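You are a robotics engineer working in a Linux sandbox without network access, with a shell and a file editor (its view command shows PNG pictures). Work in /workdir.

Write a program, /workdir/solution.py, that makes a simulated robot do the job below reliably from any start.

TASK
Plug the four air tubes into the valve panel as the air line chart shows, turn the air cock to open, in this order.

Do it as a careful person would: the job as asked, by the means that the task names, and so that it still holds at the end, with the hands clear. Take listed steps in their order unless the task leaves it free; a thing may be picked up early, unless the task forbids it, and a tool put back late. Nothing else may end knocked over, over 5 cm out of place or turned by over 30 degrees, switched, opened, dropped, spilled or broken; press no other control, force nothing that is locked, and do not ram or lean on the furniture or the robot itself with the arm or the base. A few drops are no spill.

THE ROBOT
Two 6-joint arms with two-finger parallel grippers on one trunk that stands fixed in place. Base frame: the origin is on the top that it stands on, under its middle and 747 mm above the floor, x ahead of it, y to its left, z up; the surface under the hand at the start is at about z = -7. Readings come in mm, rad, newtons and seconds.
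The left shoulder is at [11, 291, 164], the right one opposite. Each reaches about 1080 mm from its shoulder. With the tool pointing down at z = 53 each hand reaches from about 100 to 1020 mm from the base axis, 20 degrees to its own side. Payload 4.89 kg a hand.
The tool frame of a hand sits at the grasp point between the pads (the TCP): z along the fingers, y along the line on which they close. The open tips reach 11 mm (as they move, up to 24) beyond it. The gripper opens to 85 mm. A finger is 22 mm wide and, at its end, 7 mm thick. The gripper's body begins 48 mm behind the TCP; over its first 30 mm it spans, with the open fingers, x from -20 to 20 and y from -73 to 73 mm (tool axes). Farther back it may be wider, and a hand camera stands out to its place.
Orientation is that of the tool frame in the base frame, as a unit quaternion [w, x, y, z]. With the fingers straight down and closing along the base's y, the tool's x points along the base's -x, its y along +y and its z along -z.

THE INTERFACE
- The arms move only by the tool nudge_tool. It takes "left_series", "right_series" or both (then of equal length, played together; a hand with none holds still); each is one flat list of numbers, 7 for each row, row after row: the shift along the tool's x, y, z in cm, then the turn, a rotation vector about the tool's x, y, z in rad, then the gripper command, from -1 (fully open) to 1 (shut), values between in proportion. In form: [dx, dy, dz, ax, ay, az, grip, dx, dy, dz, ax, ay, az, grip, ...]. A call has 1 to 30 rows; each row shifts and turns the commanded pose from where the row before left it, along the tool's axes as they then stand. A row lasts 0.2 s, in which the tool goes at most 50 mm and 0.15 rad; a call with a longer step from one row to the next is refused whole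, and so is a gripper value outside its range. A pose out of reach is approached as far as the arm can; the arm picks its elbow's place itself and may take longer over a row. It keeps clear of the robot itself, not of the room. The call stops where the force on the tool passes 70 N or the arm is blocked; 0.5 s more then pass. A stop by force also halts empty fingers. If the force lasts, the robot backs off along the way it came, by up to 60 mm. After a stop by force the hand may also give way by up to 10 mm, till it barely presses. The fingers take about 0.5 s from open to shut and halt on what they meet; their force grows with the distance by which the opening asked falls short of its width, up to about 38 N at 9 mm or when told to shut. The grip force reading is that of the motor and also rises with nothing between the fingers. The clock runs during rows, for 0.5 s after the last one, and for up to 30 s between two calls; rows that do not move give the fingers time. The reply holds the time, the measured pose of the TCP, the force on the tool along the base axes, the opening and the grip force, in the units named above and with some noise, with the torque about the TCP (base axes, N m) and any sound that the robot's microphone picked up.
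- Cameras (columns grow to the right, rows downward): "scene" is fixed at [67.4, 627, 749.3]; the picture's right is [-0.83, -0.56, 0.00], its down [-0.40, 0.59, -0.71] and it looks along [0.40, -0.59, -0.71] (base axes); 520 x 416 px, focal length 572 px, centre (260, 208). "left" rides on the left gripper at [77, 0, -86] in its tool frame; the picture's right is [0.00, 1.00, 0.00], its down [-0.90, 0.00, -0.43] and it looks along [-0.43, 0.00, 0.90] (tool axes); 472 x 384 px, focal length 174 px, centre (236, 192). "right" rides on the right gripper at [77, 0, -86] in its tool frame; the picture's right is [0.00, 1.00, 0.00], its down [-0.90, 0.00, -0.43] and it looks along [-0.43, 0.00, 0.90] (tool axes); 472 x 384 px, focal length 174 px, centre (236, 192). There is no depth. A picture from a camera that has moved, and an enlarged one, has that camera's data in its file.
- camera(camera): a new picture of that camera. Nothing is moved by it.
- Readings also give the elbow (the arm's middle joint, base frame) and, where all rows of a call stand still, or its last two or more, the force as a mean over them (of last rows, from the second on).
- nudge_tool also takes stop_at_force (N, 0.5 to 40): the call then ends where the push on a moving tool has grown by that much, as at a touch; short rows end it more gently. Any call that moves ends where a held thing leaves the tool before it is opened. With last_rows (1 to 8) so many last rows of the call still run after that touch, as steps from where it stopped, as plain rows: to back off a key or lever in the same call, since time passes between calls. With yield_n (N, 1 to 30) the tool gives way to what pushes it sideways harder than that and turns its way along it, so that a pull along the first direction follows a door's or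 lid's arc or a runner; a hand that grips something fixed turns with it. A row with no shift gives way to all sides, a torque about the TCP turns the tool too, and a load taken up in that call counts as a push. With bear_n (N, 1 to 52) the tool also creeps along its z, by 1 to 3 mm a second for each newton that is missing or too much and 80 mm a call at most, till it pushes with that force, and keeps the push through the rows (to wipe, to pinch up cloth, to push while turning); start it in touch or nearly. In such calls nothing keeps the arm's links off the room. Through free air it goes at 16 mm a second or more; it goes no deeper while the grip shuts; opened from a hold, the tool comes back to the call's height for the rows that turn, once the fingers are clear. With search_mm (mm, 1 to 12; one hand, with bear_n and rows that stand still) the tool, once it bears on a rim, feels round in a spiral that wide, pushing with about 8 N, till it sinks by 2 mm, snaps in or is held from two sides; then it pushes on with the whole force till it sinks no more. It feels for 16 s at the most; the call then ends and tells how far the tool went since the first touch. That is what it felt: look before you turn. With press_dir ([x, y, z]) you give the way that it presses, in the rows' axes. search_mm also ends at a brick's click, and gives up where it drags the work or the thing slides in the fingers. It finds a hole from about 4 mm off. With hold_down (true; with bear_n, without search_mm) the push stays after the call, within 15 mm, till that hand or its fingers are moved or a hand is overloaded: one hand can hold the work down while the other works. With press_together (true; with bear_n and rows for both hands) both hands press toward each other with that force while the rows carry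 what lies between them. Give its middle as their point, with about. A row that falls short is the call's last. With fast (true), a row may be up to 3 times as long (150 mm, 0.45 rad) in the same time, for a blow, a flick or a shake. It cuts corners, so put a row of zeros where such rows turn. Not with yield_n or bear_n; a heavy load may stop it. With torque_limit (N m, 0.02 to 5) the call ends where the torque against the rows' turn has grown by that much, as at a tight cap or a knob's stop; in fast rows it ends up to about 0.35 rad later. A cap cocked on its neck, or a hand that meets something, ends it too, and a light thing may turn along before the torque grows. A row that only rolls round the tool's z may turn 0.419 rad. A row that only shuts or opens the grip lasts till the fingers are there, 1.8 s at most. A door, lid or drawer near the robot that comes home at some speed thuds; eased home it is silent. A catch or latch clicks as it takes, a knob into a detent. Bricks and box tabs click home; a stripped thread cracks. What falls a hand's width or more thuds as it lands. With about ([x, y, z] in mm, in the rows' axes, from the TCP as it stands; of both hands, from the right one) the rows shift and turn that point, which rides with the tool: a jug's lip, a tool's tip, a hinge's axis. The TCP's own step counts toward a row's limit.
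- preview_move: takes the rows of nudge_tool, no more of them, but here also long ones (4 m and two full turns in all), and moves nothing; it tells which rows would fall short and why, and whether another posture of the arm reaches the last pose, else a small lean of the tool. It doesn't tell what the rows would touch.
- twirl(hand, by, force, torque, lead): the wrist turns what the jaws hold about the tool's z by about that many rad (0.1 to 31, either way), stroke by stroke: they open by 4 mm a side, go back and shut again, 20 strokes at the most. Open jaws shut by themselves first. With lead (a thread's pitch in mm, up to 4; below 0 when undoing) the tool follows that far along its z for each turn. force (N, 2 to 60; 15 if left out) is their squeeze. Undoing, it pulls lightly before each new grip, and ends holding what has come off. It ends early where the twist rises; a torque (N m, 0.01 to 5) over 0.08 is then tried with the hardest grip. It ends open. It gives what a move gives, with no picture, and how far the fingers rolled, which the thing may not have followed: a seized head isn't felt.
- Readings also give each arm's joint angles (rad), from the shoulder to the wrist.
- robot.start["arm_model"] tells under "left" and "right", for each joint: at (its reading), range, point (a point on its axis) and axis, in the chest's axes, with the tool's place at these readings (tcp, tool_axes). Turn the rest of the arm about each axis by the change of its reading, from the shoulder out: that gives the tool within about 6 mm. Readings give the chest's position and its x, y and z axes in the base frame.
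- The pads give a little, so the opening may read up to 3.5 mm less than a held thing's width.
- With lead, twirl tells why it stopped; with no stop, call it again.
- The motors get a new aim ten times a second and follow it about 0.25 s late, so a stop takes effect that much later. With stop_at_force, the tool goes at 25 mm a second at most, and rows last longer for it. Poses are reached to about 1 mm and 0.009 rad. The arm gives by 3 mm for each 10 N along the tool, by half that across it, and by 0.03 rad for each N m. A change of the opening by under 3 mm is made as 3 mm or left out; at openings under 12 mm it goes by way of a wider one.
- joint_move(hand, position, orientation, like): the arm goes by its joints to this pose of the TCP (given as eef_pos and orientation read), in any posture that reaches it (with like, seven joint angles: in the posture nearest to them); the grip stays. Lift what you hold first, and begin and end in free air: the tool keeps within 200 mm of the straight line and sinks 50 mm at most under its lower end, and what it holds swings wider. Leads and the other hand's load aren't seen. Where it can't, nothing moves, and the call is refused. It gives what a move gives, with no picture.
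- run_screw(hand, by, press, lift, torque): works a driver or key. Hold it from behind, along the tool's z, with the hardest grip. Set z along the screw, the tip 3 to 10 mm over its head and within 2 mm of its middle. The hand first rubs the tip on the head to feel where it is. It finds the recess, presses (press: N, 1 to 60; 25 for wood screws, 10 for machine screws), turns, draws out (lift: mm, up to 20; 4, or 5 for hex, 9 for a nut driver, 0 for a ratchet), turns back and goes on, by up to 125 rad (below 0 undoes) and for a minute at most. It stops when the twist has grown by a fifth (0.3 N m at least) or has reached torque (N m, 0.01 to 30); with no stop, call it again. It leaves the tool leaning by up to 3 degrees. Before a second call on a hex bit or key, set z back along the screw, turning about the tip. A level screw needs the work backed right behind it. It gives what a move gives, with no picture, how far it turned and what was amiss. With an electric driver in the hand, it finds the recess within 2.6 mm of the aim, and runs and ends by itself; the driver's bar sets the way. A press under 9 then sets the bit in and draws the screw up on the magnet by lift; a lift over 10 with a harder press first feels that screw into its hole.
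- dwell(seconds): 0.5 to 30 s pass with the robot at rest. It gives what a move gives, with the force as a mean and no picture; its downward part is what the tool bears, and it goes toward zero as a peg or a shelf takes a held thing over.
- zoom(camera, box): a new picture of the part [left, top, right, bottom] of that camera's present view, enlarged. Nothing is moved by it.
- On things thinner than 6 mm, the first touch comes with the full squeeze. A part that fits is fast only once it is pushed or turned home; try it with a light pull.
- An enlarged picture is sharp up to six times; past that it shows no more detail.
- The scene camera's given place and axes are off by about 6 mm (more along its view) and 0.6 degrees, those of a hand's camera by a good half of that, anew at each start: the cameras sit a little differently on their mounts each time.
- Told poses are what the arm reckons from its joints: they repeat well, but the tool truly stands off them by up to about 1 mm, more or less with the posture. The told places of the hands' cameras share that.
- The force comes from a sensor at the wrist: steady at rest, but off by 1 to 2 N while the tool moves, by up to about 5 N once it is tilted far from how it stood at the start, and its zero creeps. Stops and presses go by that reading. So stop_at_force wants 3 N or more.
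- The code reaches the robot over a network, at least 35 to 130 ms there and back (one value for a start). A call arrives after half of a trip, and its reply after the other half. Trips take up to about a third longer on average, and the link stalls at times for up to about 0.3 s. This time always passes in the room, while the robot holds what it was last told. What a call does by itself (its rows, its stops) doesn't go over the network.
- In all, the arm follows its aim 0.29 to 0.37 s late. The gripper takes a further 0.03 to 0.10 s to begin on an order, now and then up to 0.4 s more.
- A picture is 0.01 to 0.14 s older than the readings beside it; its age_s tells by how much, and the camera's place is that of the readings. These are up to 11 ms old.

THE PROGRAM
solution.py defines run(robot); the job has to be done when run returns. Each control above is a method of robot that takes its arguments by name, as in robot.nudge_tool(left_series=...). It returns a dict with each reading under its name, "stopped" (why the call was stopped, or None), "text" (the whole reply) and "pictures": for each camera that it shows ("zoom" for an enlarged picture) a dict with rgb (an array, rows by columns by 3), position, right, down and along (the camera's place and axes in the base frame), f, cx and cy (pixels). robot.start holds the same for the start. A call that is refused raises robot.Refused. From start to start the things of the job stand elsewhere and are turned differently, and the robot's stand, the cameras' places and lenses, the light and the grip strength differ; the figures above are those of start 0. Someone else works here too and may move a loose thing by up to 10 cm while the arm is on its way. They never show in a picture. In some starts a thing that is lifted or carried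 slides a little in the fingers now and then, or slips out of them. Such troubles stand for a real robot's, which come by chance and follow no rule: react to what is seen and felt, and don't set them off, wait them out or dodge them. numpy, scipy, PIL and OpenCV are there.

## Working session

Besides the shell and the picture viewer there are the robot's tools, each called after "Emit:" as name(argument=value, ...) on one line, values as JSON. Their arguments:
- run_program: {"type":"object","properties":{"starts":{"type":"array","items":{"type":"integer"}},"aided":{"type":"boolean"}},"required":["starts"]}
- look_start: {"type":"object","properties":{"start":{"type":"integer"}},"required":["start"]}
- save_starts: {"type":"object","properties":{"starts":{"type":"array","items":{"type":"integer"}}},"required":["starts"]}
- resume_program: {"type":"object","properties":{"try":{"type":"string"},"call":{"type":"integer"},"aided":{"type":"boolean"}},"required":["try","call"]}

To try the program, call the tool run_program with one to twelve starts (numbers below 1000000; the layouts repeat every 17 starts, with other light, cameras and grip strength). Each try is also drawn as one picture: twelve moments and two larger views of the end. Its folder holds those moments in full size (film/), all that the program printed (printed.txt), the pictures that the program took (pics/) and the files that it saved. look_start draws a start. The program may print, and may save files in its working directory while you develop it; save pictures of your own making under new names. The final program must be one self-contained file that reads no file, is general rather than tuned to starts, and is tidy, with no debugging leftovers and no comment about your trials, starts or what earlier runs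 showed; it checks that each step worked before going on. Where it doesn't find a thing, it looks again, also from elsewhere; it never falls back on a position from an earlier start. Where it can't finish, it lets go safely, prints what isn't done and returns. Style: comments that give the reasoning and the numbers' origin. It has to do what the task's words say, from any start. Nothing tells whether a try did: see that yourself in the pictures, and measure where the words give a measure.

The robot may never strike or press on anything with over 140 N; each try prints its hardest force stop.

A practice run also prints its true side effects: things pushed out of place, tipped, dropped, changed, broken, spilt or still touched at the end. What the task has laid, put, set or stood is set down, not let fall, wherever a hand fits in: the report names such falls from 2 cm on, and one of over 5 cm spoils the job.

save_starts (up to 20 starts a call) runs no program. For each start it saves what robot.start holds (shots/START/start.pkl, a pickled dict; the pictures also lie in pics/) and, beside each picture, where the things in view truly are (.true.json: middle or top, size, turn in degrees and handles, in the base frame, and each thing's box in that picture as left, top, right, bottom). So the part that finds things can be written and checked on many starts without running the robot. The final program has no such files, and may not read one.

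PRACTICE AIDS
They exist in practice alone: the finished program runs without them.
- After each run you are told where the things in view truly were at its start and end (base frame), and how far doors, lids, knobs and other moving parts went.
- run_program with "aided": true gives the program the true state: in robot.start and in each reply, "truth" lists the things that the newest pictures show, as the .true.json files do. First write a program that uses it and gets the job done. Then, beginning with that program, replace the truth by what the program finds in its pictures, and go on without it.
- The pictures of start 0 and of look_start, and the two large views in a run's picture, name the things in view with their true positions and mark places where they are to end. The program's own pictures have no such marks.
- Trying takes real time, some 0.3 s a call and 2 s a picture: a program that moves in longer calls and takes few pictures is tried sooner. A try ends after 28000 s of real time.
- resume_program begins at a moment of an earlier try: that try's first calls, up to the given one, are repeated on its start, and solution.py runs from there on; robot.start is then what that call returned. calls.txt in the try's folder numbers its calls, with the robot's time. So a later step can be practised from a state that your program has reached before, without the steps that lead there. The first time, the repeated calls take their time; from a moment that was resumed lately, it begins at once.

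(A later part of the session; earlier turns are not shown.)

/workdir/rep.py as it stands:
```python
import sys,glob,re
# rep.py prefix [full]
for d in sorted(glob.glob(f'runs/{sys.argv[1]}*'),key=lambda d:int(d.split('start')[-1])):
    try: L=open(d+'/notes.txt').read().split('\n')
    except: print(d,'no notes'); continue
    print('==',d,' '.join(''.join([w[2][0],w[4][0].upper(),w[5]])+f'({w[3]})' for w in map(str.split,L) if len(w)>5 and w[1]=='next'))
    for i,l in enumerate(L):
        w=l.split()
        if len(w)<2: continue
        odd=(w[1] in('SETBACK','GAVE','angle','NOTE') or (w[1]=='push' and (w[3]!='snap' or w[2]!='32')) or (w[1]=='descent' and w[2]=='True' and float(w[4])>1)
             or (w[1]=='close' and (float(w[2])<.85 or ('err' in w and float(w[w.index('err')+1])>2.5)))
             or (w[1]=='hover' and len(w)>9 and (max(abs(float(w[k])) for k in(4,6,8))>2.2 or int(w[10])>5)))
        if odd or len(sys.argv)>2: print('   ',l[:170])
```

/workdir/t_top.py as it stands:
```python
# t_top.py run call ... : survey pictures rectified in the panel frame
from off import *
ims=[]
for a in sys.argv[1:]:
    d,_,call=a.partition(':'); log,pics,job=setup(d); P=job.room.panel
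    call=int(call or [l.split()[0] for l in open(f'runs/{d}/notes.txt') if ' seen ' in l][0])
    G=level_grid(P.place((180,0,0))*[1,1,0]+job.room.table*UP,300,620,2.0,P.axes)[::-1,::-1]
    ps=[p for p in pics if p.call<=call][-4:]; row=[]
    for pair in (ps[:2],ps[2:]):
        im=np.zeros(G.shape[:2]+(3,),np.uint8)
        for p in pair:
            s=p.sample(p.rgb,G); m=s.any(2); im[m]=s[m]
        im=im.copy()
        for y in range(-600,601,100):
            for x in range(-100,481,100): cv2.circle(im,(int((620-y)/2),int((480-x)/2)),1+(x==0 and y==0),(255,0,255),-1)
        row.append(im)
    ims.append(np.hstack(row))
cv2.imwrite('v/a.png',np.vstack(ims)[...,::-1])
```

Emit:
run_program(starts=[3,12,0,2,4,5,7,8,10,13,15], aided=true)

```text
start 3: the program ran to its end; ended at 548 s after 392 calls; force stops 0; side effects: none; picture: runs/027_start3/film.png
truly, at the start (base frame, mm): blue air tube middle [286.0, 105.0, 0.0]; blue air plug middle [234.0, 298.0, 3.0], turned 4.0 degrees; blue air plug middle [359.0, -83.0, 3.0], turned -157.0 degrees; yellow air tube middle [442.0, 30.0, 0.0]; yellow air plug middle [362.0, 215.0, 3.0], turned -156.0 degrees; yellow air plug middle [516.0, -158.0, 3.0], turned 28.0 degrees; red air tube middle [342.0, 69.0, 0.0]; red air plug middle [294.0, 266.0, 3.0], turned -167.0 degrees; red air plug middle [391.0, -126.0, 3.0], turned 14.0 degrees; green air tube middle [539.0, -1.0, 4.0]; green air plug middle [435.0, 151.0, 3.0], turned -130.0 degrees; green air plug middle [696.0, -99.0, 4.0], turned 23.0 degrees; air cock middle [279.0, -207.0, 42.0], turned to 0.0 degrees (shut 0.0, open 90.0); air line chart middle [599.0, 180.0, 140.0], turned -77.0 degrees
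truly, at the end (base frame, mm): blue air tube middle [234.0, 16.0, 144.0]; blue air plug middle [187.0, 114.0, 56.0], turned -89.0 degrees; blue air plug middle [236.0, -47.0, 56.0], turned 42.0 degrees; yellow air tube middle [178.0, 176.0, 156.0]; yellow air plug middle [167.0, 250.0, 56.0], turned 155.0 degrees; yellow air plug middle [195.0, 81.0, 56.0], turned -29.0 degrees; red air tube middle [244.0, -49.0, 151.0]; red air plug middle [202.0, 46.0, 56.0], turned -156.0 degrees; red air plug middle [252.0, -118.0, 56.0], turned 60.0 degrees; green air tube middle [426.0, 12.0, 5.0]; green air plug middle [364.0, 182.0, 3.0], turned -152.0 degrees; green air plug middle [539.0, -137.0, 5.0], turned 9.0 degrees; air cock middle [279.0, -207.0, 42.0], turned to 0.0 degrees (shut 0.0, open 90.0)
truly, parts that move: air cock turns from 0 (shut) to 90 (open) degrees: 0 at the start, 0 to 0 on the way, 0 at the end
Stopped: no room to draw the green tube from under the chart. Not done: no tube is in port B, 4; the air cock is not open.
real time 781 cpu 49

start 12: the program ran to its end; ended at 570 s after 366 calls; force stops 0; side effects: none; picture: runs/027_start12/film.png
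truly, at the start (base frame, mm): blue air tube middle [272.0, 190.0, -4.0]; blue air plug middle [256.0, 389.0, -1.0], turned -5.0 degrees; blue air plug middle [332.0, 1.0, -1.0], turned -146.0 degrees; yellow air tube middle [456.0, 67.0, -4.0]; yellow air plug middle [338.0, 227.0, -1.0], turned -122.0 degrees; yellow air plug middle [562.0, -102.0, -1.0], turned 25.0 degrees; red air tube middle [385.0, 172.0, -1.0]; red air plug middle [367.0, 372.0, -1.0], turned 7.0 degrees; red air plug middle [392.0, -29.0, -1.0], turned 179.0 degrees; green air tube middle [497.0, 64.0, -1.0]; green air plug middle [402.0, 236.0, -1.0], turned -161.0 degrees; green air plug middle [618.0, -89.0, 0.0], turned -70.0 degrees; air cock middle [276.0, -156.0, 36.0], turned to 0.0 degrees (shut 0.0, open 90.0); air line chart middle [583.0, 226.0, 127.0], turned -81.0 degrees
truly, at the end (base frame, mm): blue air tube middle [220.0, 85.0, 150.0]; blue air plug middle [239.0, -1.0, 50.0], turned 130.0 degrees; blue air plug middle [195.0, 156.0, 50.0], turned -32.0 degrees; yellow air tube middle [180.0, 213.0, 149.0]; yellow air plug middle [201.0, 123.0, 50.0], turned 147.0 degrees; yellow air plug middle [179.0, 288.0, 50.0], turned -44.0 degrees; red air tube middle [226.0, 5.0, 150.0]; red air plug middle [208.0, 90.0, 50.0], turned -68.0 degrees; red air plug middle [253.0, -70.0, 50.0], turned 29.0 degrees; green air tube middle [222.0, 124.0, 143.0]; green air plug middle [193.0, 219.0, 50.0], turned 5.0 degrees; green air plug middle [215.0, 57.0, 50.0], turned -42.0 degrees; air cock middle [309.0, -178.0, 36.0], turned to 90.0 degrees (shut 0.0, open 90.0)
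truly, parts that move: air cock turns from 0 (shut) to 90 (open) degrees: 0 at the start, 0 to 90 on the way, 90 at the end
real time 823 cpu 47

start 0: the program ran to its end; ended at 619 s after 378 calls; force stops 0; side effects: none; picture: runs/027_start0/film.png
truly, at the start (base frame, mm): blue air tube middle [402.0, 107.0, -2.0]; blue air plug middle [392.0, 307.0, -1.0], turned 7.0 degrees; blue air plug middle [370.0, -90.0, 0.0], turned -177.0 degrees; yellow air tube middle [404.0, -102.0, -3.0]; yellow air plug middle [399.0, 96.0, -1.0], turned -147.0 degrees; yellow air plug middle [457.0, -292.0, -1.0], turned 18.0 degrees; red air tube middle [457.0, 65.0, -3.0]; red air plug middle [491.0, 262.0, -1.0], turned 162.0 degrees; red air plug middle [458.0, -134.0, -1.0], turned -6.0 degrees; green air tube middle [492.0, -2.0, -3.0]; green air plug middle [490.0, 199.0, -1.0], turned 175.0 degrees; green air plug middle [498.0, -202.0, -1.0], turned -8.0 degrees; air cock middle [263.0, -228.0, 37.0], turned to 0.0 degrees (shut 0.0, open 90.0); air line chart middle [630.0, 104.0, 118.0], turned -95.0 degrees
truly, at the end (base frame, mm): blue air tube middle [236.0, 20.0, 151.0]; blue air plug middle [235.0, 99.0, 51.0], turned 154.0 degrees; blue air plug middle [252.0, -66.0, 51.0], turned -48.0 degrees; yellow air tube middle [228.0, 151.0, 151.0]; yellow air plug middle [243.0, 234.0, 51.0], turned 178.0 degrees; yellow air plug middle [237.0, 65.0, 51.0], turned -35.0 degrees; red air tube middle [274.0, -70.0, 140.0]; red air plug middle [238.0, 30.0, 51.0], turned -147.0 degrees; red air plug middle [254.0, -138.0, 51.0], turned 49.0 degrees; green air tube middle [232.0, 87.0, 148.0]; green air plug middle [239.0, -4.0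, 51.0], turned -36.0 degrees; green air plug middle [245.0, 162.0, 51.0], turned -78.0 degrees; air cock middle [292.0, -256.0, 37.0], turned to 90.0 degrees (shut 0.0, open 90.0)
truly, parts that move: air cock turns from 0 (shut) to 90 (open) degrees: 0 at the start, 0 to 90 on the way, 90 at the end
real time 915 cpu 72

start 2: the program ran to its end; ended at 485 s after 301 calls; force stops 0; side effects: none; picture: runs/027_start2/film.png
truly, at the start (base frame, mm): blue air tube middle [322.0, 74.0, 1.0]; blue air plug middle [323.0, 275.0, 3.0], turned -7.0 degrees; blue air plug middle [336.0, -127.0, 3.0], turned -174.0 degrees; yellow air tube middle [369.0, 98.0, 1.0]; yellow air plug middle [362.0, 299.0, 3.0], turned 2.0 degrees; yellow air plug middle [373.0, -104.0, 3.0], turned -180.0 degrees; red air tube middle [411.0, 122.0, 3.0]; red air plug middle [417.0, 321.0, 4.0], turned -10.0 degrees; red air plug middle [423.0, -79.0, 3.0], turned -175.0 degrees; green air tube middle [402.0, 30.0, 3.0]; green air plug middle [415.0, 217.0, 4.0], turned -61.0 degrees; green air plug middle [403.0, -167.0, 3.0], turned 8.0 degrees; air cock middle [256.0, -214.0, 41.0], turned to 0.0 degrees (shut 0.0, open 90.0); air line chart middle [603.0, 119.0, 133.0], turned -84.0 degrees
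truly, at the end (base frame, mm): blue air tube middle [225.0, 36.0, 155.0]; blue air plug middle [238.0, -53.0, 55.0], turned 149.0 degrees; blue air plug middle [215.0, 110.0, 55.0], turned -40.0 degrees; yellow air tube middle [213.0, 167.0, 155.0]; yellow air plug middle [217.0, 76.0, 55.0], turned 157.0 degrees; yellow air plug middle [216.0, 245.0, 55.0], turned -29.0 degrees; red air tube middle [257.0, -71.0, 127.0]; red air plug middle [219.0, 42.0, 56.0], turned -112.0 degrees; red air plug middle [243.0, -125.0, 55.0], turned 14.0 degrees; green air tube middle [255.0, 107.0, 128.0]; green air plug middle [222.0, 8.0, 55.0], turned 131.0 degrees; green air plug middle [221.0, 174.0, 55.0], turned -20.0 degrees; air cock middle [286.0, -240.0, 41.0], turned to 89.8 degrees (shut 0.0, open 90.0)
truly, parts that move: air cock turns from 0 (shut) to 90 (open) degrees: 0 at the start, 0 to 89.8 on the way, 89.8 at the end
real time 693 cpu 58

start 4: the program ran to its end; ended at 629 s after 380 calls; force stops 0; side effects: none; picture: runs/027_start4/film.png
truly, at the start (base frame, mm): blue air tube middle [408.0, 144.0, -3.0]; blue air plug middle [379.0, 343.0, 0.0], turned 9.0 degrees; blue air plug middle [409.0, -57.0, 0.0], turned 171.0 degrees; yellow air tube middle [416.0, 84.0, -1.0]; yellow air plug middle [356.0, 270.0, 0.0], turned 8.0 degrees; yellow air plug middle [409.0, -114.0, 0.0], turned 169.0 degrees; red air tube middle [450.0, 83.0, -3.0]; red air plug middle [400.0, 277.0, 0.0], turned -160.0 degrees; red air plug middle [478.0, -117.0, 0.0], turned 5.0 degrees; green air tube middle [508.0, 125.0, -3.0]; green air plug middle [456.0, 320.0, 0.0], turned -159.0 degrees; green air plug middle [533.0, -74.0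, 0.0], turned 2.0 degrees; air cock middle [294.0, -175.0, 39.0], turned to 0.0 degrees (shut 0.0, open 90.0); air line chart middle [638.0, 224.0, 126.0], turned -81.0 degrees
truly, at the end (base frame, mm): blue air tube middle [266.0, 50.0, 140.0]; blue air plug middle [265.0, -11.0, 53.0], turned -134.0 degrees; blue air plug middle [230.0, 156.0, 53.0], turned 59.0 degrees; yellow air tube middle [242.0, 209.0, 153.0]; yellow air plug middle [222.0, 295.0, 53.0], turned 176.0 degrees; yellow air plug middle [235.0, 121.0, 53.0], turned -35.0 degrees; red air tube middle [278.0, -13.0, 146.0]; red air plug middle [240.0, 86.0, 54.0], turned -159.0 degrees; red air plug middle [275.0, -84.0, 53.0], turned 57.0 degrees; green air tube middle [248.0, 152.0, 150.0]; green air plug middle [232.0, 222.0, 53.0], turned 131.0 degrees; green air plug middle [245.0, 51.0, 54.0], turned -59.0 degrees; air cock middle [327.0, -200.0, 39.0], turned to 88.9 degrees (shut 0.0, open 90.0)
truly, parts that move: air cock turns from 0 (shut) to 90 (open) degrees: 0 at the start, 0 to 88.9 on the way, 88.9 at the end
real time 983 cpu 83

start 5: the program ran to its end; ended at 509 s after 318 calls; force stops 1, the hardest at 95 N; side effects: none; picture: runs/027_start5/film.png
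truly, at the start (base frame, mm): blue air tube middle [368.0, 35.0, 1.0]; blue air plug middle [387.0, 235.0, 4.0], turned -179.0 degrees; blue air plug middle [357.0, -165.0, 4.0], turned -4.0 degrees; yellow air tube middle [489.0, 62.0, 1.0]; yellow air plug middle [472.0, 263.0, 4.0], turned -173.0 degrees; yellow air plug middle [471.0, -134.0, 4.0], turned -23.0 degrees; red air tube middle [506.0, 114.0, 1.0]; red air plug middle [502.0, 316.0, 4.0], turned -180.0 degrees; red air plug middle [506.0, -88.0, 4.0], turned -11.0 degrees; green air tube middle [531.0, -59.0, 1.0]; green air plug middle [547.0, 142.0, 4.0], turned -179.0 degrees; green air plug middle [475.0, -251.0, 4.0], turned -25.0 degrees; air cock middle [258.0, -229.0, 43.0], turned to 0.0 degrees (shut 0.0, open 90.0); air line chart middle [649.0, 63.0, 123.0], turned -94.0 degrees
truly, at the end (base frame, mm): blue air tube middle [285.0, 40.0, 148.0]; blue air plug middle [259.0, 108.0, 57.0], turned 132.0 degrees; blue air plug middle [261.0, -63.0, 57.0], turned -88.0 degrees; yellow air tube middle [276.0, 162.0, 157.0]; yellow air plug middle [257.0, 73.0, 57.0], turned 136.0 degrees; yellow air plug middle [279.0, 246.0, 57.0], turned 23.0 degrees; red air tube middle [271.0, -62.0, 153.0]; red air plug middle [257.0, -136.0, 58.0], turned -155.0 degrees; red air plug middle [256.0, 37.0, 58.0], turned 44.0 degrees; green air tube middle [269.0, 99.0, 156.0]; green air plug middle [253.0, 3.0, 57.0], turned 111.0 degrees; green air plug middle [275.0, 172.0, 57.0], turned -31.0 degrees; air cock middle [285.0, -260.0, 43.0], turned to 90.0 degrees (shut 0.0, open 90.0)
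truly, parts that move: air cock turns from 0 (shut) to 90 (open) degrees: 0 at the start, 0 to 90 on the way, 90 at the end
real time 729 cpu 56

start 7: the program ran to its end; ended at 509 s after 302 calls; force stops 0; side effects: none; picture: runs/027_start7/film.png
truly, at the start (base frame, mm): blue air tube middle [297.0, 62.0, 2.0]; blue air plug middle [251.0, 258.0, 5.0], turned 8.0 degrees; blue air plug middle [361.0, -129.0, 5.0], turned -160.0 degrees; yellow air tube middle [360.0, -42.0, 2.0]; yellow air plug middle [304.0, 152.0, 5.0], turned 18.0 degrees; yellow air plug middle [404.0, -238.0, 5.0], turned -169.0 degrees; red air tube middle [390.0, 178.0, 2.0]; red air plug middle [386.0, 380.0, 5.0], turned -179.0 degrees; red air plug middle [397.0, -23.0, 5.0], turned 2.0 degrees; green air tube middle [420.0, 38.0, 2.0]; green air plug middle [400.0, 238.0, 5.0], turned -180.0 degrees; green air plug middle [479.0, -153.0, 5.0], turned 25.0 degrees; air cock middle [206.0, -187.0, 43.0], turned to 0.0 degrees (shut 0.0, open 90.0); air line chart middle [548.0, 91.0, 125.0], turned -87.0 degrees
truly, at the end (base frame, mm): blue air tube middle [177.0, 66.0, 157.0]; blue air plug middle [190.0, -25.0, 57.0], turned 131.0 degrees; blue air plug middle [167.0, 140.0, 57.0], turned -43.0 degrees; yellow air tube middle [166.0, 197.0, 157.0]; yellow air plug middle [170.0, 105.0, 57.0], turned 155.0 degrees; yellow air plug middle [170.0, 275.0, 57.0], turned -31.0 degrees; red air tube middle [197.0, 2.0, 153.0]; red air plug middle [172.0, 71.0, 57.0], turned 141.0 degrees; red air plug middle [194.0, -97.0, 57.0], turned -64.0 degrees; green air tube middle [193.0, 135.0, 151.0]; green air plug middle [175.0, 203.0, 57.0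], turned 129.0 degrees; green air plug middle [174.0, 37.0, 57.0], turned -49.0 degrees; air cock middle [236.0, -214.0, 43.0], turned to 90.0 degrees (shut 0.0, open 90.0)
truly, parts that move: air cock turns from 0 (shut) to 90 (open) degrees: 0 at the start, 0 to 90 on the way, 90 at the end
real time 727 cpu 51

start 8: the program ran to its end; ended at 470 s after 307 calls; force stops 0; side effects: none; picture: runs/027_start8/film.png
truly, at the start (base frame, mm): blue air tube middle [436.0, 52.0, -2.0]; blue air plug middle [389.0, 248.0, 0.0], turned -139.0 degrees; blue air plug middle [461.0, -148.0, 0.0], turned 2.0 degrees; yellow air tube middle [403.0, 104.0, -3.0]; yellow air plug middle [419.0, 305.0, 0.0], turned 168.0 degrees; yellow air plug middle [387.0, -97.0, 0.0], turned 13.0 degrees; red air tube middle [495.0, 7.0, -1.0]; red air plug middle [442.0, 201.0, -1.0], turned -166.0 degrees; red air plug middle [554.0, -187.0, -1.0], turned 18.0 degrees; green air tube middle [486.0, -40.0, -1.0]; green air plug middle [497.0, 160.0, 0.0], turned -6.0 degrees; green air plug middle [472.0, -240.0, 0.0], turned -179.0 degrees; air cock middle [260.0, -203.0, 39.0], turned to 0.0 degrees (shut 0.0, open 90.0); air line chart middle [642.0, 115.0, 130.0], turned -93.0 degrees
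truly, at the end (base frame, mm): blue air tube middle [245.0, 56.0, 153.0]; blue air plug middle [239.0, 134.0, 53.0], turned 133.0 degrees; blue air plug middle [252.0, -36.0, 53.0], turned -45.0 degrees; yellow air tube middle [242.0, 191.0, 154.0]; yellow air plug middle [250.0, 272.0, 53.0], turned 140.0 degrees; yellow air plug middle [240.0, 99.0, 53.0], turned -31.0 degrees; red air tube middle [263.0, -41.0, 145.0]; red air plug middle [253.0, -110.0, 53.0], turned -153.0 degrees; red air plug middle [240.0, 63.0, 53.0], turned 40.0 degrees; green air tube middle [255.0, 117.0, 152.0]; green air plug middle [240.0, 28.0, 53.0], turned -97.0 degrees; green air plug middle [250.0, 199.0, 53.0], turned -164.0 degrees; air cock middle [289.0, -232.0, 39.0], turned to 90.0 degrees (shut 0.0, open 90.0)
truly, parts that move: air cock turns from 0 (shut) to 90 (open) degrees: 0 at the start, 0 to 90 on the way, 90 at the end
real time 638 cpu 51

start 10: the program ran to its end; ended at 489 s after 296 calls; force stops 0; side effects: none; picture: runs/027_start10/film.png
truly, at the start (base frame, mm): blue air tube middle [396.0, 68.0, -3.0]; blue air plug middle [325.0, 253.0, -2.0], turned 6.0 degrees; blue air plug middle [415.0, -129.0, -2.0], turned 176.0 degrees; yellow air tube middle [303.0, 132.0, -5.0]; yellow air plug middle [241.0, 323.0, -2.0], turned 18.0 degrees; yellow air plug middle [341.0, -61.0, -2.0], turned 179.0 degrees; red air tube middle [334.0, 216.0, -5.0]; red air plug middle [236.0, 387.0, -2.0], turned -140.0 degrees; red air plug middle [378.0, 23.0, -2.0], turned 4.0 degrees; green air tube middle [432.0, 184.0, -5.0]; green air plug middle [377.0, 376.0, -2.0], turned -157.0 degrees; green air plug middle [441.0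, -14.0, -2.0], turned -7.0 degrees; air cock middle [239.0, -163.0, 35.0], turned to 0.0 degrees (shut 0.0, open 90.0); air line chart middle [579.0, 72.0, 120.0], turned -86.0 degrees
truly, at the end (base frame, mm): blue air tube middle [195.0, 61.0, 145.0]; blue air plug middle [157.0, 147.0, 49.0], turned -100.0 degrees; blue air plug middle [201.0, -9.0, 49.0], turned 50.0 degrees; yellow air tube middle [182.0, 182.0, 137.0]; yellow air plug middle [164.0, 114.0, 49.0], turned -124.0 degrees; yellow air plug middle [142.0, 277.0, 49.0], turned 87.0 degrees; red air tube middle [203.0, -6.0, 147.0]; red air plug middle [171.0, 81.0, 49.0], turned -112.0 degrees; red air plug middle [215.0, -78.0, 49.0], turned 58.0 degrees; green air tube middle [190.0, 116.0, 142.0]; green air plug middle [156.0, 209.0, 49.0], turned -109.0 degrees; green air plug middle [178.0, 48.0, 49.0], turned 58.0 degrees; air cock middle [272.0, -184.0, 35.0], turned to 90.0 degrees (shut 0.0, open 90.0)
truly, parts that move: air cock turns from 0 (shut) to 90 (open) degrees: 0 at the start, 0 to 90 on the way, 90 at the end
real time 723 cpu 51

start 13: the program ran to its end; ended at 1079 s after 622 calls; force stops 1, the hardest at 83 N; side effects: none; picture: runs/027_start13/film.png
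truly, at the start (base frame, mm): blue air tube middle [311.0, 215.0, 0.0]; blue air plug middle [230.0, 399.0, 0.0], turned -157.0 degrees; blue air plug middle [399.0, 34.0, 1.0], turned 25.0 degrees; yellow air tube middle [315.0, 109.0, -2.0]; yellow air plug middle [306.0, 309.0, 0.0], turned -4.0 degrees; yellow air plug middle [349.0, -89.0, 0.0], turned -163.0 degrees; red air tube middle [448.0, 32.0, -2.0]; red air plug middle [430.0, 232.0, 0.0], turned -174.0 degrees; red air plug middle [469.0, -168.0, 0.0], turned 7.0 degrees; green air tube middle [504.0, 128.0, -2.0]; green air plug middle [441.0, 318.0, 0.0], turned -153.0 degrees; green air plug middle [545.0, -67.0, 0.0], turned 4.0 degrees; air cock middle [269.0, -166.0, 38.0], turned to 0.0 degrees (shut 0.0, open 90.0); air line chart middle [630.0, 207.0, 118.0], turned -82.0 degrees
truly, at the end (base frame, mm): blue air tube middle [217.0, 108.0, 81.0]; blue air plug middle [241.0, -9.0, 52.0], turned 121.0 degrees; blue air plug middle [207.0, 151.0, 52.0], turned -2.0 degrees; yellow air tube middle [235.0, 221.0, 136.0]; yellow air plug middle [200.0, 284.0, 52.0], turned 179.0 degrees; yellow air plug middle [212.0, 118.0, 51.0], turned -108.0 degrees; red air tube middle [175.0, -146.0, 10.0]; red air plug middle [260.0, -17.0, 36.0], turned 157.0 degrees; red air plug middle [217.0, -192.0, 7.0], turned -179.0 degrees; green air tube middle [188.0, 142.0, 143.0]; green air plug middle [209.0, 214.0, 52.0], turned 176.0 degrees; green air plug middle [222.0, 51.0, 52.0], turned -48.0 degrees; air cock middle [269.0, -166.0, 38.0], turned to 0.0 degrees (shut 0.0, open 90.0)
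truly, parts that move: air cock turns from 0 (shut) to 90 (open) degrees: 0 at the start, 0 to 0 on the way, 0 at the end
Stopped: the red plug did not click into port 3. Not done: no tube is in port 3, D; the air cock is not open.
real time 1777 cpu 134

start 15: the program ran to its end; ended at 484 s after 304 calls; force stops 0; side effects: none; picture: runs/027_start15/film.png
truly, at the start (base frame, mm): blue air tube middle [235.0, 101.0, -4.0]; blue air plug middle [211.0, 301.0, -2.0], turned 0.0 degrees; blue air plug middle [300.0, -84.0, -2.0], turned -141.0 degrees; yellow air tube middle [352.0, -56.0, -4.0]; yellow air plug middle [336.0, 145.0, -2.0], turned -179.0 degrees; yellow air plug middle [367.0, -256.0, -2.0], turned 1.0 degrees; red air tube middle [340.0, 157.0, -4.0]; red air plug middle [290.0, 352.0, -2.0], turned 13.0 degrees; red air plug middle [388.0, -39.0, -2.0], turned -169.0 degrees; green air tube middle [363.0, 56.0, 2.0]; green air plug middle [327.0, 249.0, -1.0], turned -24.0 degrees; green air plug middle [443.0, -127.0, -1.0], turned -135.0 degrees; air cock middle [237.0, -233.0, 36.0], turned to 0.0 degrees (shut 0.0, open 90.0); air line chart middle [546.0, 73.0, 122.0], turned -78.0 degrees
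truly, at the end (base frame, mm): blue air tube middle [169.0, -3.0, 150.0]; blue air plug middle [199.0, -76.0, 50.0], turned -123.0 degrees; blue air plug middle [156.0, 83.0, 50.0], turned 26.0 degrees; yellow air tube middle [153.0, 139.0, 150.0]; yellow air plug middle [163.0, 50.0, 50.0], turned 153.0 degrees; yellow air plug middle [141.0, 217.0, 50.0], turned -25.0 degrees; red air tube middle [227.0, -90.0, 114.0]; red air plug middle [169.0, 16.0, 50.0], turned -148.0 degrees; red air plug middle [213.0, -146.0, 50.0], turned 51.0 degrees; green air tube middle [164.0, 71.0, 151.0]; green air plug middle [176.0, -17.0, 50.0], turned 143.0 degrees; green air plug middle [155.0, 147.0, 50.0], turned -51.0 degrees; air cock middle [270.0, -255.0, 36.0], turned to 90.0 degrees (shut 0.0, open 90.0)
truly, parts that move: air cock turns from 0 (shut) to 90 (open) degrees: 0 at the start, 0 to 90 on the way, 90 at the end
real time 715 cpu 53
```

```bash
cd /workdir && cp -r src src_v4 && python rep.py 027
```

```text
== runs/027_start0 gRB(-1) bR1(-1) bLC(0) yR2(-2) yLA(0) gL4(-3) gLB(0) rLD(-2) rL3(0)
    79 hover true-model away -0.6 side 0.0 up -0.1 tilt 8 nose.away 8
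    90 SETBACK no loose plug was found where a hand can take it
    98 SETBACK no loose plug was found where a hand can take it
    106 SETBACK no loose plug was found where a hand can take it
    216 hover true-model away -1.8 side -0.0 up -0.9 tilt 8 nose.away 4
    331 hover true-model away 0.1 side -0.6 up -1.2 tilt 7 nose.away 7
    371 NOTE turn [-19.3  20.5   8. ]  None [73.2]
    372 NOTE turn [-2.5  0.6  1.4] stopped in row 8 (right hand): the force None [90.0]
    376 angle 90.0
== runs/027_start2 bR1(-2) bRC(-1) rLD(-2) rL3(0) yR2(-1) yRA(0) gRB(-2) gL4(-9)
    279 hover true-model away -0.3 side 0.8 up -0.4 tilt 8 nose.away 9
    294 NOTE turn [-20.7  23.    2.6]  None [66.9]
    295 NOTE turn [0.  0.1 0. ] stopped in row 12 (right hand): the forc None [89.8]
    299 angle 89.0
== runs/027_start3 rLD(-1) rL3(0) bLC(-2) bR1(0) yR2(-4) yRA(-1)
    240 NOTE beside [ 445. -267.  -45.] err 1.4 dz 0.2 ang 3
    240 NOTE freeing 29 2
    281 NOTE chart not in place
    290 NOTE beside [ 285. -268.  -43.] err 1.8 dz -0.5 ang 5
    290 NOTE freeing 0 -57
    290 SETBACK no room to draw the green tube from under the chart
    300 NOTE beside [ 285. -268.  -43.] err 2.0 dz -0.8 ang 6
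    300 NOTE freeing 0 -55
    300 SETBACK no room to draw the green tube from under the chart
    314 NOTE beside [ 285. -268.  -43.] err 1.9 dz -0.5 ang 5
    314 NOTE freeing 0 -57
    314 SETBACK no room to draw the green tube from under the chart
    328 NOTE beside [ 285. -268.  -43.] err 2.0 dz -0.6 ang 6
    328 NOTE freeing 0 -55
    328 SETBACK no room to draw the green tube from under the chart
    338 NOTE beside [ 285. -268.  -43.] err 2.0 dz -0.6 ang 5
    338 NOTE freeing 0 -56
    338 SETBACK no room to draw the green tube from under the chart
    352 NOTE beside [ 285. -268.  -43.] err 1.9 dz -0.7 ang 5
    352 NOTE freeing 0 -58
    352 SETBACK no room to draw the green tube from under the chart
    366 NOTE beside [ 285. -268.  -43.] err 1.9 dz -0.5 ang 5
    366 NOTE freeing 0 -56
    366 SETBACK no room to draw the green tube from under the chart
    376 NOTE beside [ 285. -267.  -43.] err 2.0 dz -0.3 ang 5
    376 NOTE freeing 0 -58
    376 SETBACK no room to draw the green tube from under the chart
    390 NOTE beside [ 285. -267.  -43.] err 1.8 dz 0.0 ang 5
    390 NOTE freeing 0 -59
    390 SETBACK no room to draw the green tube from under the chart
== runs/027_start4 rLD(-1) rL3(0) bLC(-1) bL1(0) gRB(-2) gR4(0) yR2(-3) yRA(-5) yL~(-25) yRA(-3) yLA(-5)
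    257 push 32 None [1.4, -1.2, -7.4] 9.9 2.6 0.6 ): it sank and bears again, or is held fro
    258 push 52 snap [0.2, 0.8, -10.3] 20.4 2.2 -0.4 ): it sank and bears again, or is held fro
    275 SETBACK no room for the right hand at the yellow plug
    314 close 0.95 [-1.5 -0.   0.6] [0. 0.] err 3.7 dz 3.0 ang 6
    323 hover true-model away 3.3 side 0.2 up 1.1 tilt 5 nose.away 6
    324 push 32 None [6.1, 1.4, -13.2] 14.4 7.6 0.1 ): it sank and bears again, or is held fro
    324 SETBACK the yellow plug did not click into port A
    373 NOTE turn [-20.3  20.4   3.8]  None [65.9]
    374 NOTE turn [-0.7 -0.3 -0.2] stopped in row 12 (right hand): the forc None [88.9]
    378 angle 88.75
== runs/027_start5 gRB(-1) gR4(0) yR2(-1) yRA(0) rLD(-1) rL3(0) bR1(0) bR1(-2) bRC(0)
    242 SETBACK the right hand did not arrive: stopped in row 6 (right hand): the force on the tool passed its limit at 95 N (the readings are from after the stop); the comma
    311 NOTE turn [-15.7  18.7   8.3]  None [76.2]
    312 NOTE turn [-0.8  0.9  0.8] stopped in row 8 (right hand): the force None [90.0]
    316 angle 90.0
== runs/027_start7 bR1(-2) bRC(-1) yR2(-3) yRA(0) rR3(-3) rRD(0) gRB(-3) gR4(0)
    66 close 1.0 [ 0.1 -1.4  0. ] [0. 0.] err 2.7 dz -1.4 ang 0
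    295 NOTE turn [-23.3  24.2  10.2]  None [71.0]
    296 NOTE turn [-2.9  0.3  0. ] stopped in row 12 (right hand): the forc None [90.0]
    300 angle 89.75
== runs/027_start8 bR1(-1) bRC(0) yR2(-1) yRA(-1) rLD(-3) rL3(0) gRB(0) gL4(0)
    288 NOTE unseen A
    300 NOTE turn [-15.5  14.7   6.3]  None [77.6]
    301 NOTE turn [-2.1  1.1  0.3] stopped in row 8 (right hand): the force None [90.0]
    305 angle 89.5
== runs/027_start10 rLD(-1) rL3(-1) bLC(-2) bL1(0) gL4(-2) gLB(0) yL2(-5) yRA(-2)
    289 NOTE turn [-13.2   8.8   1.4]  None [69.9]
    290 NOTE turn [-1.4  0.  -0.7] stopped in row 15 (right hand): the forc None [90.0]
    294 angle 89.5
== runs/027_start12 rLD(-2) rL3(0) yR2(-4) yRA(-1) bR1(-6) bRC(0) gL4(-3) gRB(0)
    68 close 0.99 [-2.4  0.9 -0.3] [0. 0.] err 2.7 dz -1.1 ang 1
    94 SETBACK no loose plug was found where a hand can take it
    151 hover true-model away -0.3 side 0.6 up -2.8 tilt 1 nose.away 4
    253 NOTE beside [ 378. -282.  -44.] err 1.2 dz -0.5 ang 6
    253 NOTE freeing 10 8
    359 NOTE turn [-21.3  17.    1.7]  None [67.4]
    360 NOTE turn [-0.9 -0.1 -0.7] stopped in row 13 (right hand): the forc None [90.0]
    364 angle 89.25
== runs/027_start13 gRB(-2) bR1(-2) bRC(-2) gRB(-2) gL4(-4) rLD(-2) rL3(0) rL~(-40) rL~(-41) gL4(-2) gLB(-2) yR2(-3) yL2(-11) yLA(-5) yR2(0) rR3(-4) rL3(-4)
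    80 hover true-model away -1.3 side -0.1 up -1.7 tilt 20 nose.away 18
    81 push 32 None [7.9, -0.9, -10.8] 11.1 6.4 -4.5 ): it sank and bears again, or is held fro
    81 SETBACK the green plug did not click into port B
    187 SETBACK no loose plug was found where a hand can take it
    191 SETBACK no loose plug was found where a hand can take it
    207 close 0.89 [-0.2  1.7 -5.6] [0. 0.] err 7.4 dz 0.5 ang 65
    207 SETBACK no room for the left hand at the green plug
    282 push 32 None [1.4, 0.7, -15.0] 18.0 1.4 -0.5 : it sank and bears again, or is held from
    286 push 52 None [-0.3, 0.3, -0.4] 7.1 0.1 -1.0 
    287 push 52 None [-0.1, 0.0, -0.6] 7.9 0.1 -0.9 
    287 SETBACK the red plug did not click into port 3
    303 SETBACK no clear way for the left hand
    316 SETBACK no clear way for the left hand
    325 SETBACK the left hand did not arrive: stopped in row 8 (left hand): the held thing left the tool; the commanded pose is now the measured one
    382 hover true-model away -1.5 side 0.1 up -0.2 tilt 8 nose.away -5
    417 push 32 None [2.8, -0.5, -6.8] 9.3 3.4 -0.6 ): it sank and bears again, or is held fro
    418 push 52 None [1.3, -1.7, -1.9] 11.3 5.4 0.3 ): it sank and bears again, or is held fro
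    419 push 52 None [0.6, -1.1, -2.1] 13.4 6.6 0.9 ): it sank and bears again, or is held fro
    419 SETBACK the yellow plug did not click into port 2
    444 SETBACK the yellow plug is not where it was seen
    476 hover true-model away -0.7 side -0.4 up -0.6 tilt 7 nose.away -7
    506 push 32 None [2.0, -2.5, -13.3] 11.1 2.7 0.4 ): it sank and bears again, or is held fro
    507 push 52 None [0.6, -0.5, -5.0] 16.1 3.4 1.0 ): it sank and bears again, or is held fro
    511 push 52 snap [1.0, 0.0, -6.7] 13.4 0.3 0.5 ): it sank and bears again, or is held fro
    521 SETBACK no loose plug was found where a hand can take it
    525 SETBACK no loose plug was found where a hand can take it
    539 SETBACK the red plug is not where it was seen
    549 SETBACK no loose plug was found where a hand can take it
    553 SETBACK no loose plug was found where a hand can take it
    561 SETBACK no loose plug was found where a hand can take it
    569 SETBACK no loose plug was found where a hand can take it
    573 SETBACK no loose plug was found where a hand can take it
    589 close 0.94 [-23.8 -28.3 -37.9] [0. 0.] err 2.6 dz -2.3 ang 3
    605 hover true-model away 1.8 side 0.3 up 7.2 tilt 3 nose.away 4
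    606 push 32 None [5.7, 6.7, -29.0] 21.7 11.0 0.1 : it sank and bears again, or is held from
    606 SETBACK the red plug did not click into port 3
== runs/027_start15 bLC(-3) bL1(0) gRB(-4) gR4(0) rLD(-2) rL3(-2) yR2(-3) yRA(-1)
    297 NOTE turn [-19.8  15.2   6. ]  None [73.3]
    298 NOTE turn [-1.4  1.2  0.9] stopped in row 9 (right hand): the force None [90.0]
    302 angle 90.0
```

```bash
cd /workdir && grep " pull " runs/027_start3/notes.txt | cut -c1-110 | awk 'NR%2==1'; echo; grep " pull " runs/027_start12/notes.txt | cut -c1-110| awk 'NR%2==1'; python t_top.py 027_start3:281 027_start0:90 027_start12:94
```

```text
248 pull 0.0 5 [ 2. -6.  2.] 4.4 [([610.0, 171.0, 139.0], -74.0, 0)]
250 pull 13.3 2 [ 0. -1.  1.] 4.4 [([615.0, 153.0, 139.0], -73.0, 0)]
252 pull 25.3 3 [-0. -2.  1.] 4.4 [([618.0, 138.0, 140.0], -72.0, 0)]
254 pull 36.6 5 [-2. -3.  2.] 4.4 [([619.0, 119.0, 139.0], -72.0, 0)]
256 pull 47.9 6 [-5. -5.  2.] 4.4 [([621.0, 107.0, 139.0], -72.0, 0)]
258 pull 60.5 6 [-6. -4.  3.] 4.4 [([626.0, 95.0, 139.0], -72.0, 0)]
260 pull 71.8 5 [-5. -4.  3.] 4.4 [([633.0, 83.0, 139.0], -73.0, 0)]
262 pull 84.2 5 [-3. -2.  2.] 4.4 [([641.0, 72.0, 139.0], -74.0, 0)]
264 pull 97.1 3 [-1. -1.  1.] 4.4 [([650.0, 55.0, 139.0], -76.0, 0)]

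262 pull 0.0 8 [  3. -11.   8.] 4.3 [([587.0, 225.0, 126.0], -80.0, 0)]
264 pull 7.9 20 [  5. -21.  10.] 4.3 [([588.0, 223.0, 127.0], -79.0, 0)]
266 pull 15.8 28 [  7. -29.  11.] 4.3 [([589.0, 220.0, 127.0], -79.0, 0)]
268 pull 24.0 30 [  8. -30.  10.] 4.3 [([589.0, 219.0, 127.0], -78.0, 0)]
270 pull 33.2 28 [  8. -27.  10.] 4.3 [([589.0, 220.0, 126.0], -78.0, 0)]
272 pull 52.3 2 [ 1. -1.  2.] 4.3 [([590.0, 229.0, 126.0], -78.0, 0)]
274 pull 64.1 1 [ 1. -2.  2.] 4.3 [([590.0, 229.0, 126.0], -78.0, 0)]
276 pull 75.9 2 [ 1. -2.  2.] 4.3 [([590.0, 229.0, 126.0], -78.0, 0)]
278 pull 87.9 1 [ 0. -1.  2.] 4.3 [([590.0, 229.0, 126.0], -78.0, 0)]
280 pull 100.5 1 [ 0. -2.  2.] 4.3 [([590.0, 229.0, 126.0], -78.0, 0)]
```

View /workdir/v/a.png

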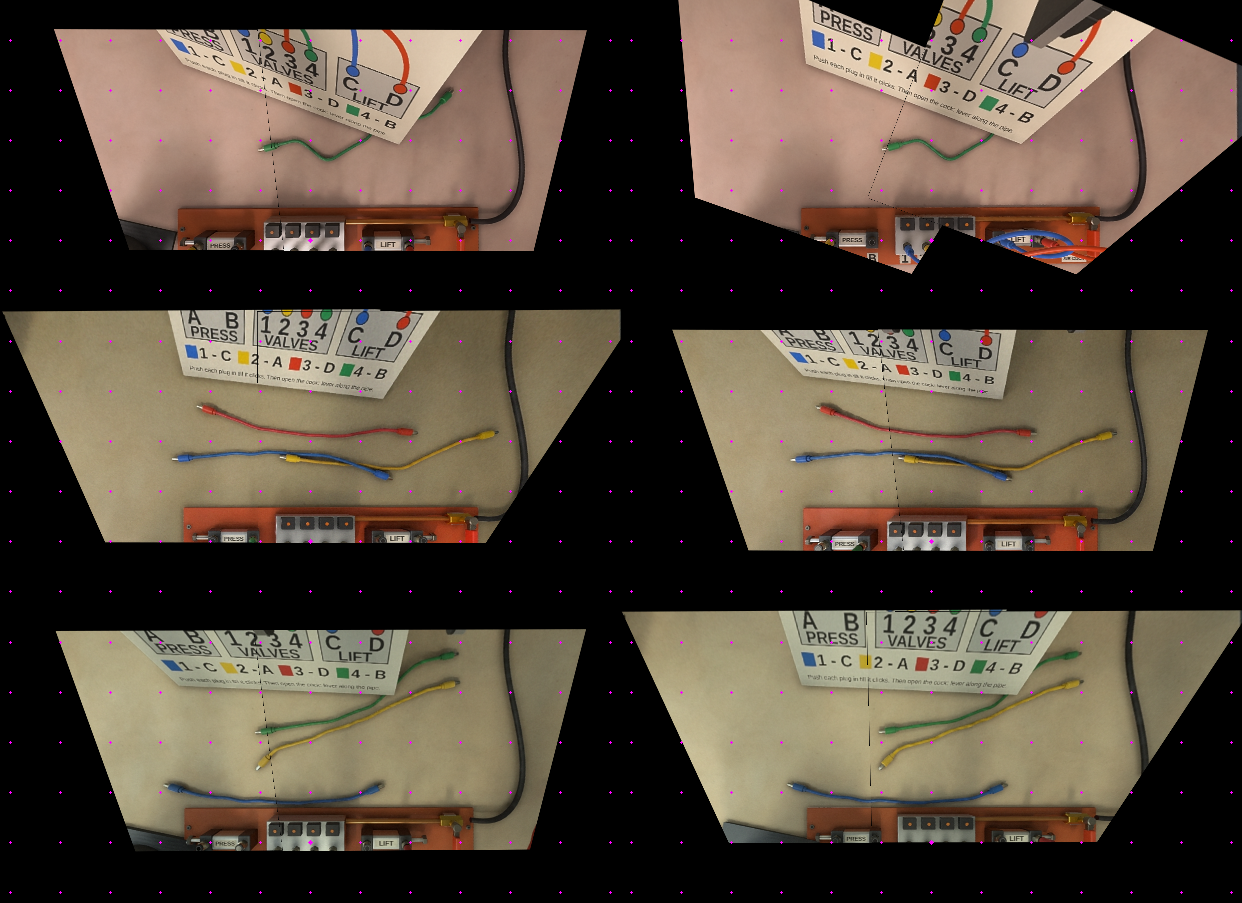

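```bash
cd /workdir && cat t_calls.py t_why.py lands.sh; sh lands.sh 027 | cut -c1-150; python t_calls.py 027_start0 70 92 green; python t_calls.py 027_start12 80 100 red;
```

```text
from off import *
d=sys.argv[1]; lo,hi=map(int,sys.argv[2:4]); cols=sys.argv[4:]
log,pics,job=setup(d); P=job.room.panel
for i,(n,k,r) in list(enumerate(log))[lo:hi+1]:
    if n=='preview_move': continue
    h='left' if 'left_series' in k or k.get('camera')=='left' else 'right'
    at_call(job,log,i); H=job.hands[h=='right']; a=H.angles(H.pose); a[0]-=P.yaw
    print(i,n[:5],h[0],len(k.get(h+'_series',[]))//7,P.local(H.pose.p).round().astype(int),a.round().astype(int),'op',H.opening,'F',H.read('force').round().astype(int),r.get('heard') or '',(r['stopped'] or '')[:40],r.get('time_s'),
          *[(p.colour[0],*P.local(p.centre).round().astype(int).tolist()) for p in true_plugs(r.get('truth')) if p.colour in cols])
from off import *
import off
d,call=sys.argv[1],int(sys.argv[2]); log,pics,job=setup(d); room=job.room; P=room.panel; Q=job.planner
T=true_plugs([p for p in pics if p.call<=call][-1].truth)
for p in T:
    for n,at in P.ports.items():
        if np.linalg.norm(p.centre-at-10*UP)<6: room.seated[n]=p.colour
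Q.sights=[Sight(p,room) for p in pics if p.call<=call][-4:]; print(room.seated)
for c in sys.argv[3:]:
  for plug,fit in find_plugs(Q.sights,c):
    print(c,P.local(plug.centre).round(),'nose',round(wrap(bearing(plug.nose)-P.yaw)),'fit',round(fit,2),'crowd',round(crowding(plug,Q.sights),2),[(m.hand.name[0],m.port,round(max(m.merit,-99))) for m in Q.plug_ins(plug)])
    grips,raised=plug.grips(room.floor(plug.centre))
    for h in job.hands:
        print('   ',h.name[0],[min((explain(h,shifted(g,d*plug.way_out(g.R)),18.5) for d in (0,30,60)),key=lambda s:int(s.split(':')[1]) if ':' in s else -999) for g in list(map(Pose,*grips))[:5]],raised[:5].round(1))
for port in [k for k in Q.known if isinstance(k,str)]: print(port,Q.known[port].round().astype(int))
grep -h -B9 'landed.*lay -\?[0-9]' runs/$1*/notes.txt | grep next | awk '/landed/{printf "%s sw%d: b%d r%d (%d); ", p, s, $17, $15, $4; next} {p=substr($3,1,1) $6; s=$8}'; echo
b1 sw-35: b53 r284 (0); y2 sw-35: b60 r283 (0); g4 sw45: b-40 r283 (0); rD sw35: b-56 r266 (0); rD sw35: b-48 r287 (-1); bC sw35: b-52 r298 (0); g4 sw
70 nudge r 4 [ 261 -246   25] [78 44  0] op 13.3 F [-2  0  0]   93.1 ('g', 260, 138, -46) ('g', 259, -259, 4)
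72 nudge r 9 [294 -98 345] [78  0  0] op 13.3 F [0 0 0]   95.8 ('g', 287, 110, 51) ('g', 295, -95, 321)
74 nudge r 16 [141 171 292] [148 -60  29] op 13.3 F [ 0 -1 -1]   99.8 ('g', 64, 352, 51) ('g', 120, 179, 284)
75 nudge r 8 [141 172  87] [149 -60  28] op 13.3 F [-1 -1  0]   102.4 ('g', 94, 334, -34) ('g', 119, 179, 80)
77 nudge r 5 [93 59 68] [145 -45   0] op 13.3 F [ 0  0 -1]   104.4 ('g', -77, 337, -40) ('g', 77, 69, 55)
78 nudge r 7 [ 28 107  43] [145 -46   0] op 13.3 F [ 0 -1  0]   106.6 ('g', -93, 351, -44) ('g', 11, 118, 30)
79 nudge r 1 [ 27 106  44] [145 -45   0] op 13.3 F [ 0 -1 -1]   107.5 ('g', -93, 351, -44) ('g', 11, 116, 30)
80 nudge r 3 [ 29 105  17] [145 -54   0] op 13.3 F [ 0 -2  1] snap stopped in row 3 (right hand): it sank a 112.5 ('g', -92, 352, -44) ('g', 12, 117, 10)
81 nudge r 1 [ 29 105  17] [145 -54   0] op 20.7 F [ 0 -1  0]   113.8 ('g', -92, 352, -44) ('g', 12, 117, 10)
82 nudge r 6 [94 59 67] [145 -45   0] op 20.7 F [ 0 -1  0]   115.7 ('g', -92, 352, -43) ('g', 12, 117, 10)
84 nudge r 21 [193 110 318] [ 0 -4  0] op 85.2 F [0 0 0]   120.8 ('g', -91, 354, -43) ('g', 12, 117, 10)
85 zoom r 0 [193 110 318] [ 0 -4  0] op 85.2 F [0 0 0]   None ('g', -91, 354, -43) ('g', 12, 117, 10)
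86 zoom r 0 [193 110 318] [ 0 -4  0] op 85.2 F [0 0 0]   None ('g', -91, 354, -43) ('g', 12, 117, 10)
88 nudge r 6 [ 281 -109  278] [ 0 11  0] op 85.2 F [0 0 0]   123.1 ('g', -91, 355, -43) ('g', 12, 117, 10)
89 zoom r 0 [ 281 -109  278] [ 0 11  0] op 85.2 F [0 0 0]   None ('g', -91, 355, -43) ('g', 12, 117, 10)
90 zoom r 0 [ 281 -109  278] [ 0 11  0] op 85.2 F [0 0 0]   None ('g', -91, 355, -43) ('g', 12, 117, 10)
92 nudge r 4 [ 186 -200  321] [ 0 -5  0] op 85.2 F [0 0 0]   126.1 ('g', -90, 355, -43) ('g', 12, 117, 10)
81 nudge l 5 [ 104 -148   69] [-155  -45    0] op 12.7 F [1 1 0]   110.1 ('r', 108, -462, -38) ('r', 87, -157, 54)
82 nudge l 7 [  28 -182   45] [-155  -45    0] op 12.7 F [2 1 0]   112.2 ('r', 101, -477, -39) ('r', 10, -191, 29)
83 nudge l 1 [  28 -182   44] [-155  -45    0] op 12.7 F [1 1 0]   113.2 ('r', 101, -477, -39) ('r', 10, -191, 28)
84 nudge l 3 [  31 -181   21] [-157  -54    0] op 12.7 F [2 0 1] snap stopped in row 3 (left hand): it sank an 122.6 ('r', 102, -490, -40) ('r', 12, -190, 10)
85 nudge l 1 [  31 -181   21] [-157  -54   -1] op 21.6 F [1 1 0]   123.7 ('r', 102, -490, -40) ('r', 12, -190, 10)
86 nudge l 6 [ 104 -147   69] [-155  -45    0] op 21.6 F [1 0 0]   125.7 ('r', 102, -490, -40) ('r', 12, -190, 10)
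88 nudge l 22 [ 281 -110  278] [ 0 10  0] op 85.3 F [0 0 0]   131.0 ('r', 102, -490, -40) ('r', 12, -190, 10)
89 zoom l 0 [ 281 -110  278] [ 0 10  0] op 85.3 F [0 0 0]   None ('r', 102, -490, -40) ('r', 12, -190, 10)
90 zoom l 0 [ 281 -110  278] [ 0 10  0] op 85.3 F [0 0 0]   None ('r', 102, -490, -40) ('r', 12, -190, 10)
92 nudge l 6 [196 111 315] [ 0 -4  0] op 85.3 F [0 0 0]   133.3 ('r', 102, -490, -40) ('r', 12, -190, 10)
93 zoom l 0 [196 111 315] [ 0 -4  0] op 85.3 F [0 0 0]   None ('r', 102, -490, -40) ('r', 12, -190, 10)
94 zoom l 0 [196 111 315] [ 0 -4  0] op 85.3 F [0 0 0]   None ('r', 102, -490, -40) ('r', 12, -190, 10)
96 nudge l 4 [290 199 276] [ 0 12  0] op 85.3 F [0 0 0]   135.4 ('r', 102, -490, -40) ('r', 12, -190, 10)
97 zoom l 0 [290 199 276] [ 0 12  0] op 85.3 F [0 0 0]   None ('r', 102, -490, -40) ('r', 12, -190, 10)
98 zoom l 0 [290 199 276] [ 0 12  0] op 85.3 F [0 0 0]   None ('r', 102, -490, -40) ('r', 12, -190, 10)
100 nudge l 10 [ 185 -200  316] [ 0 -5  0] op 85.3 F [0 0 0]   138.6 ('r', 102, -490, -40) ('r', 12, -190, 10)
```

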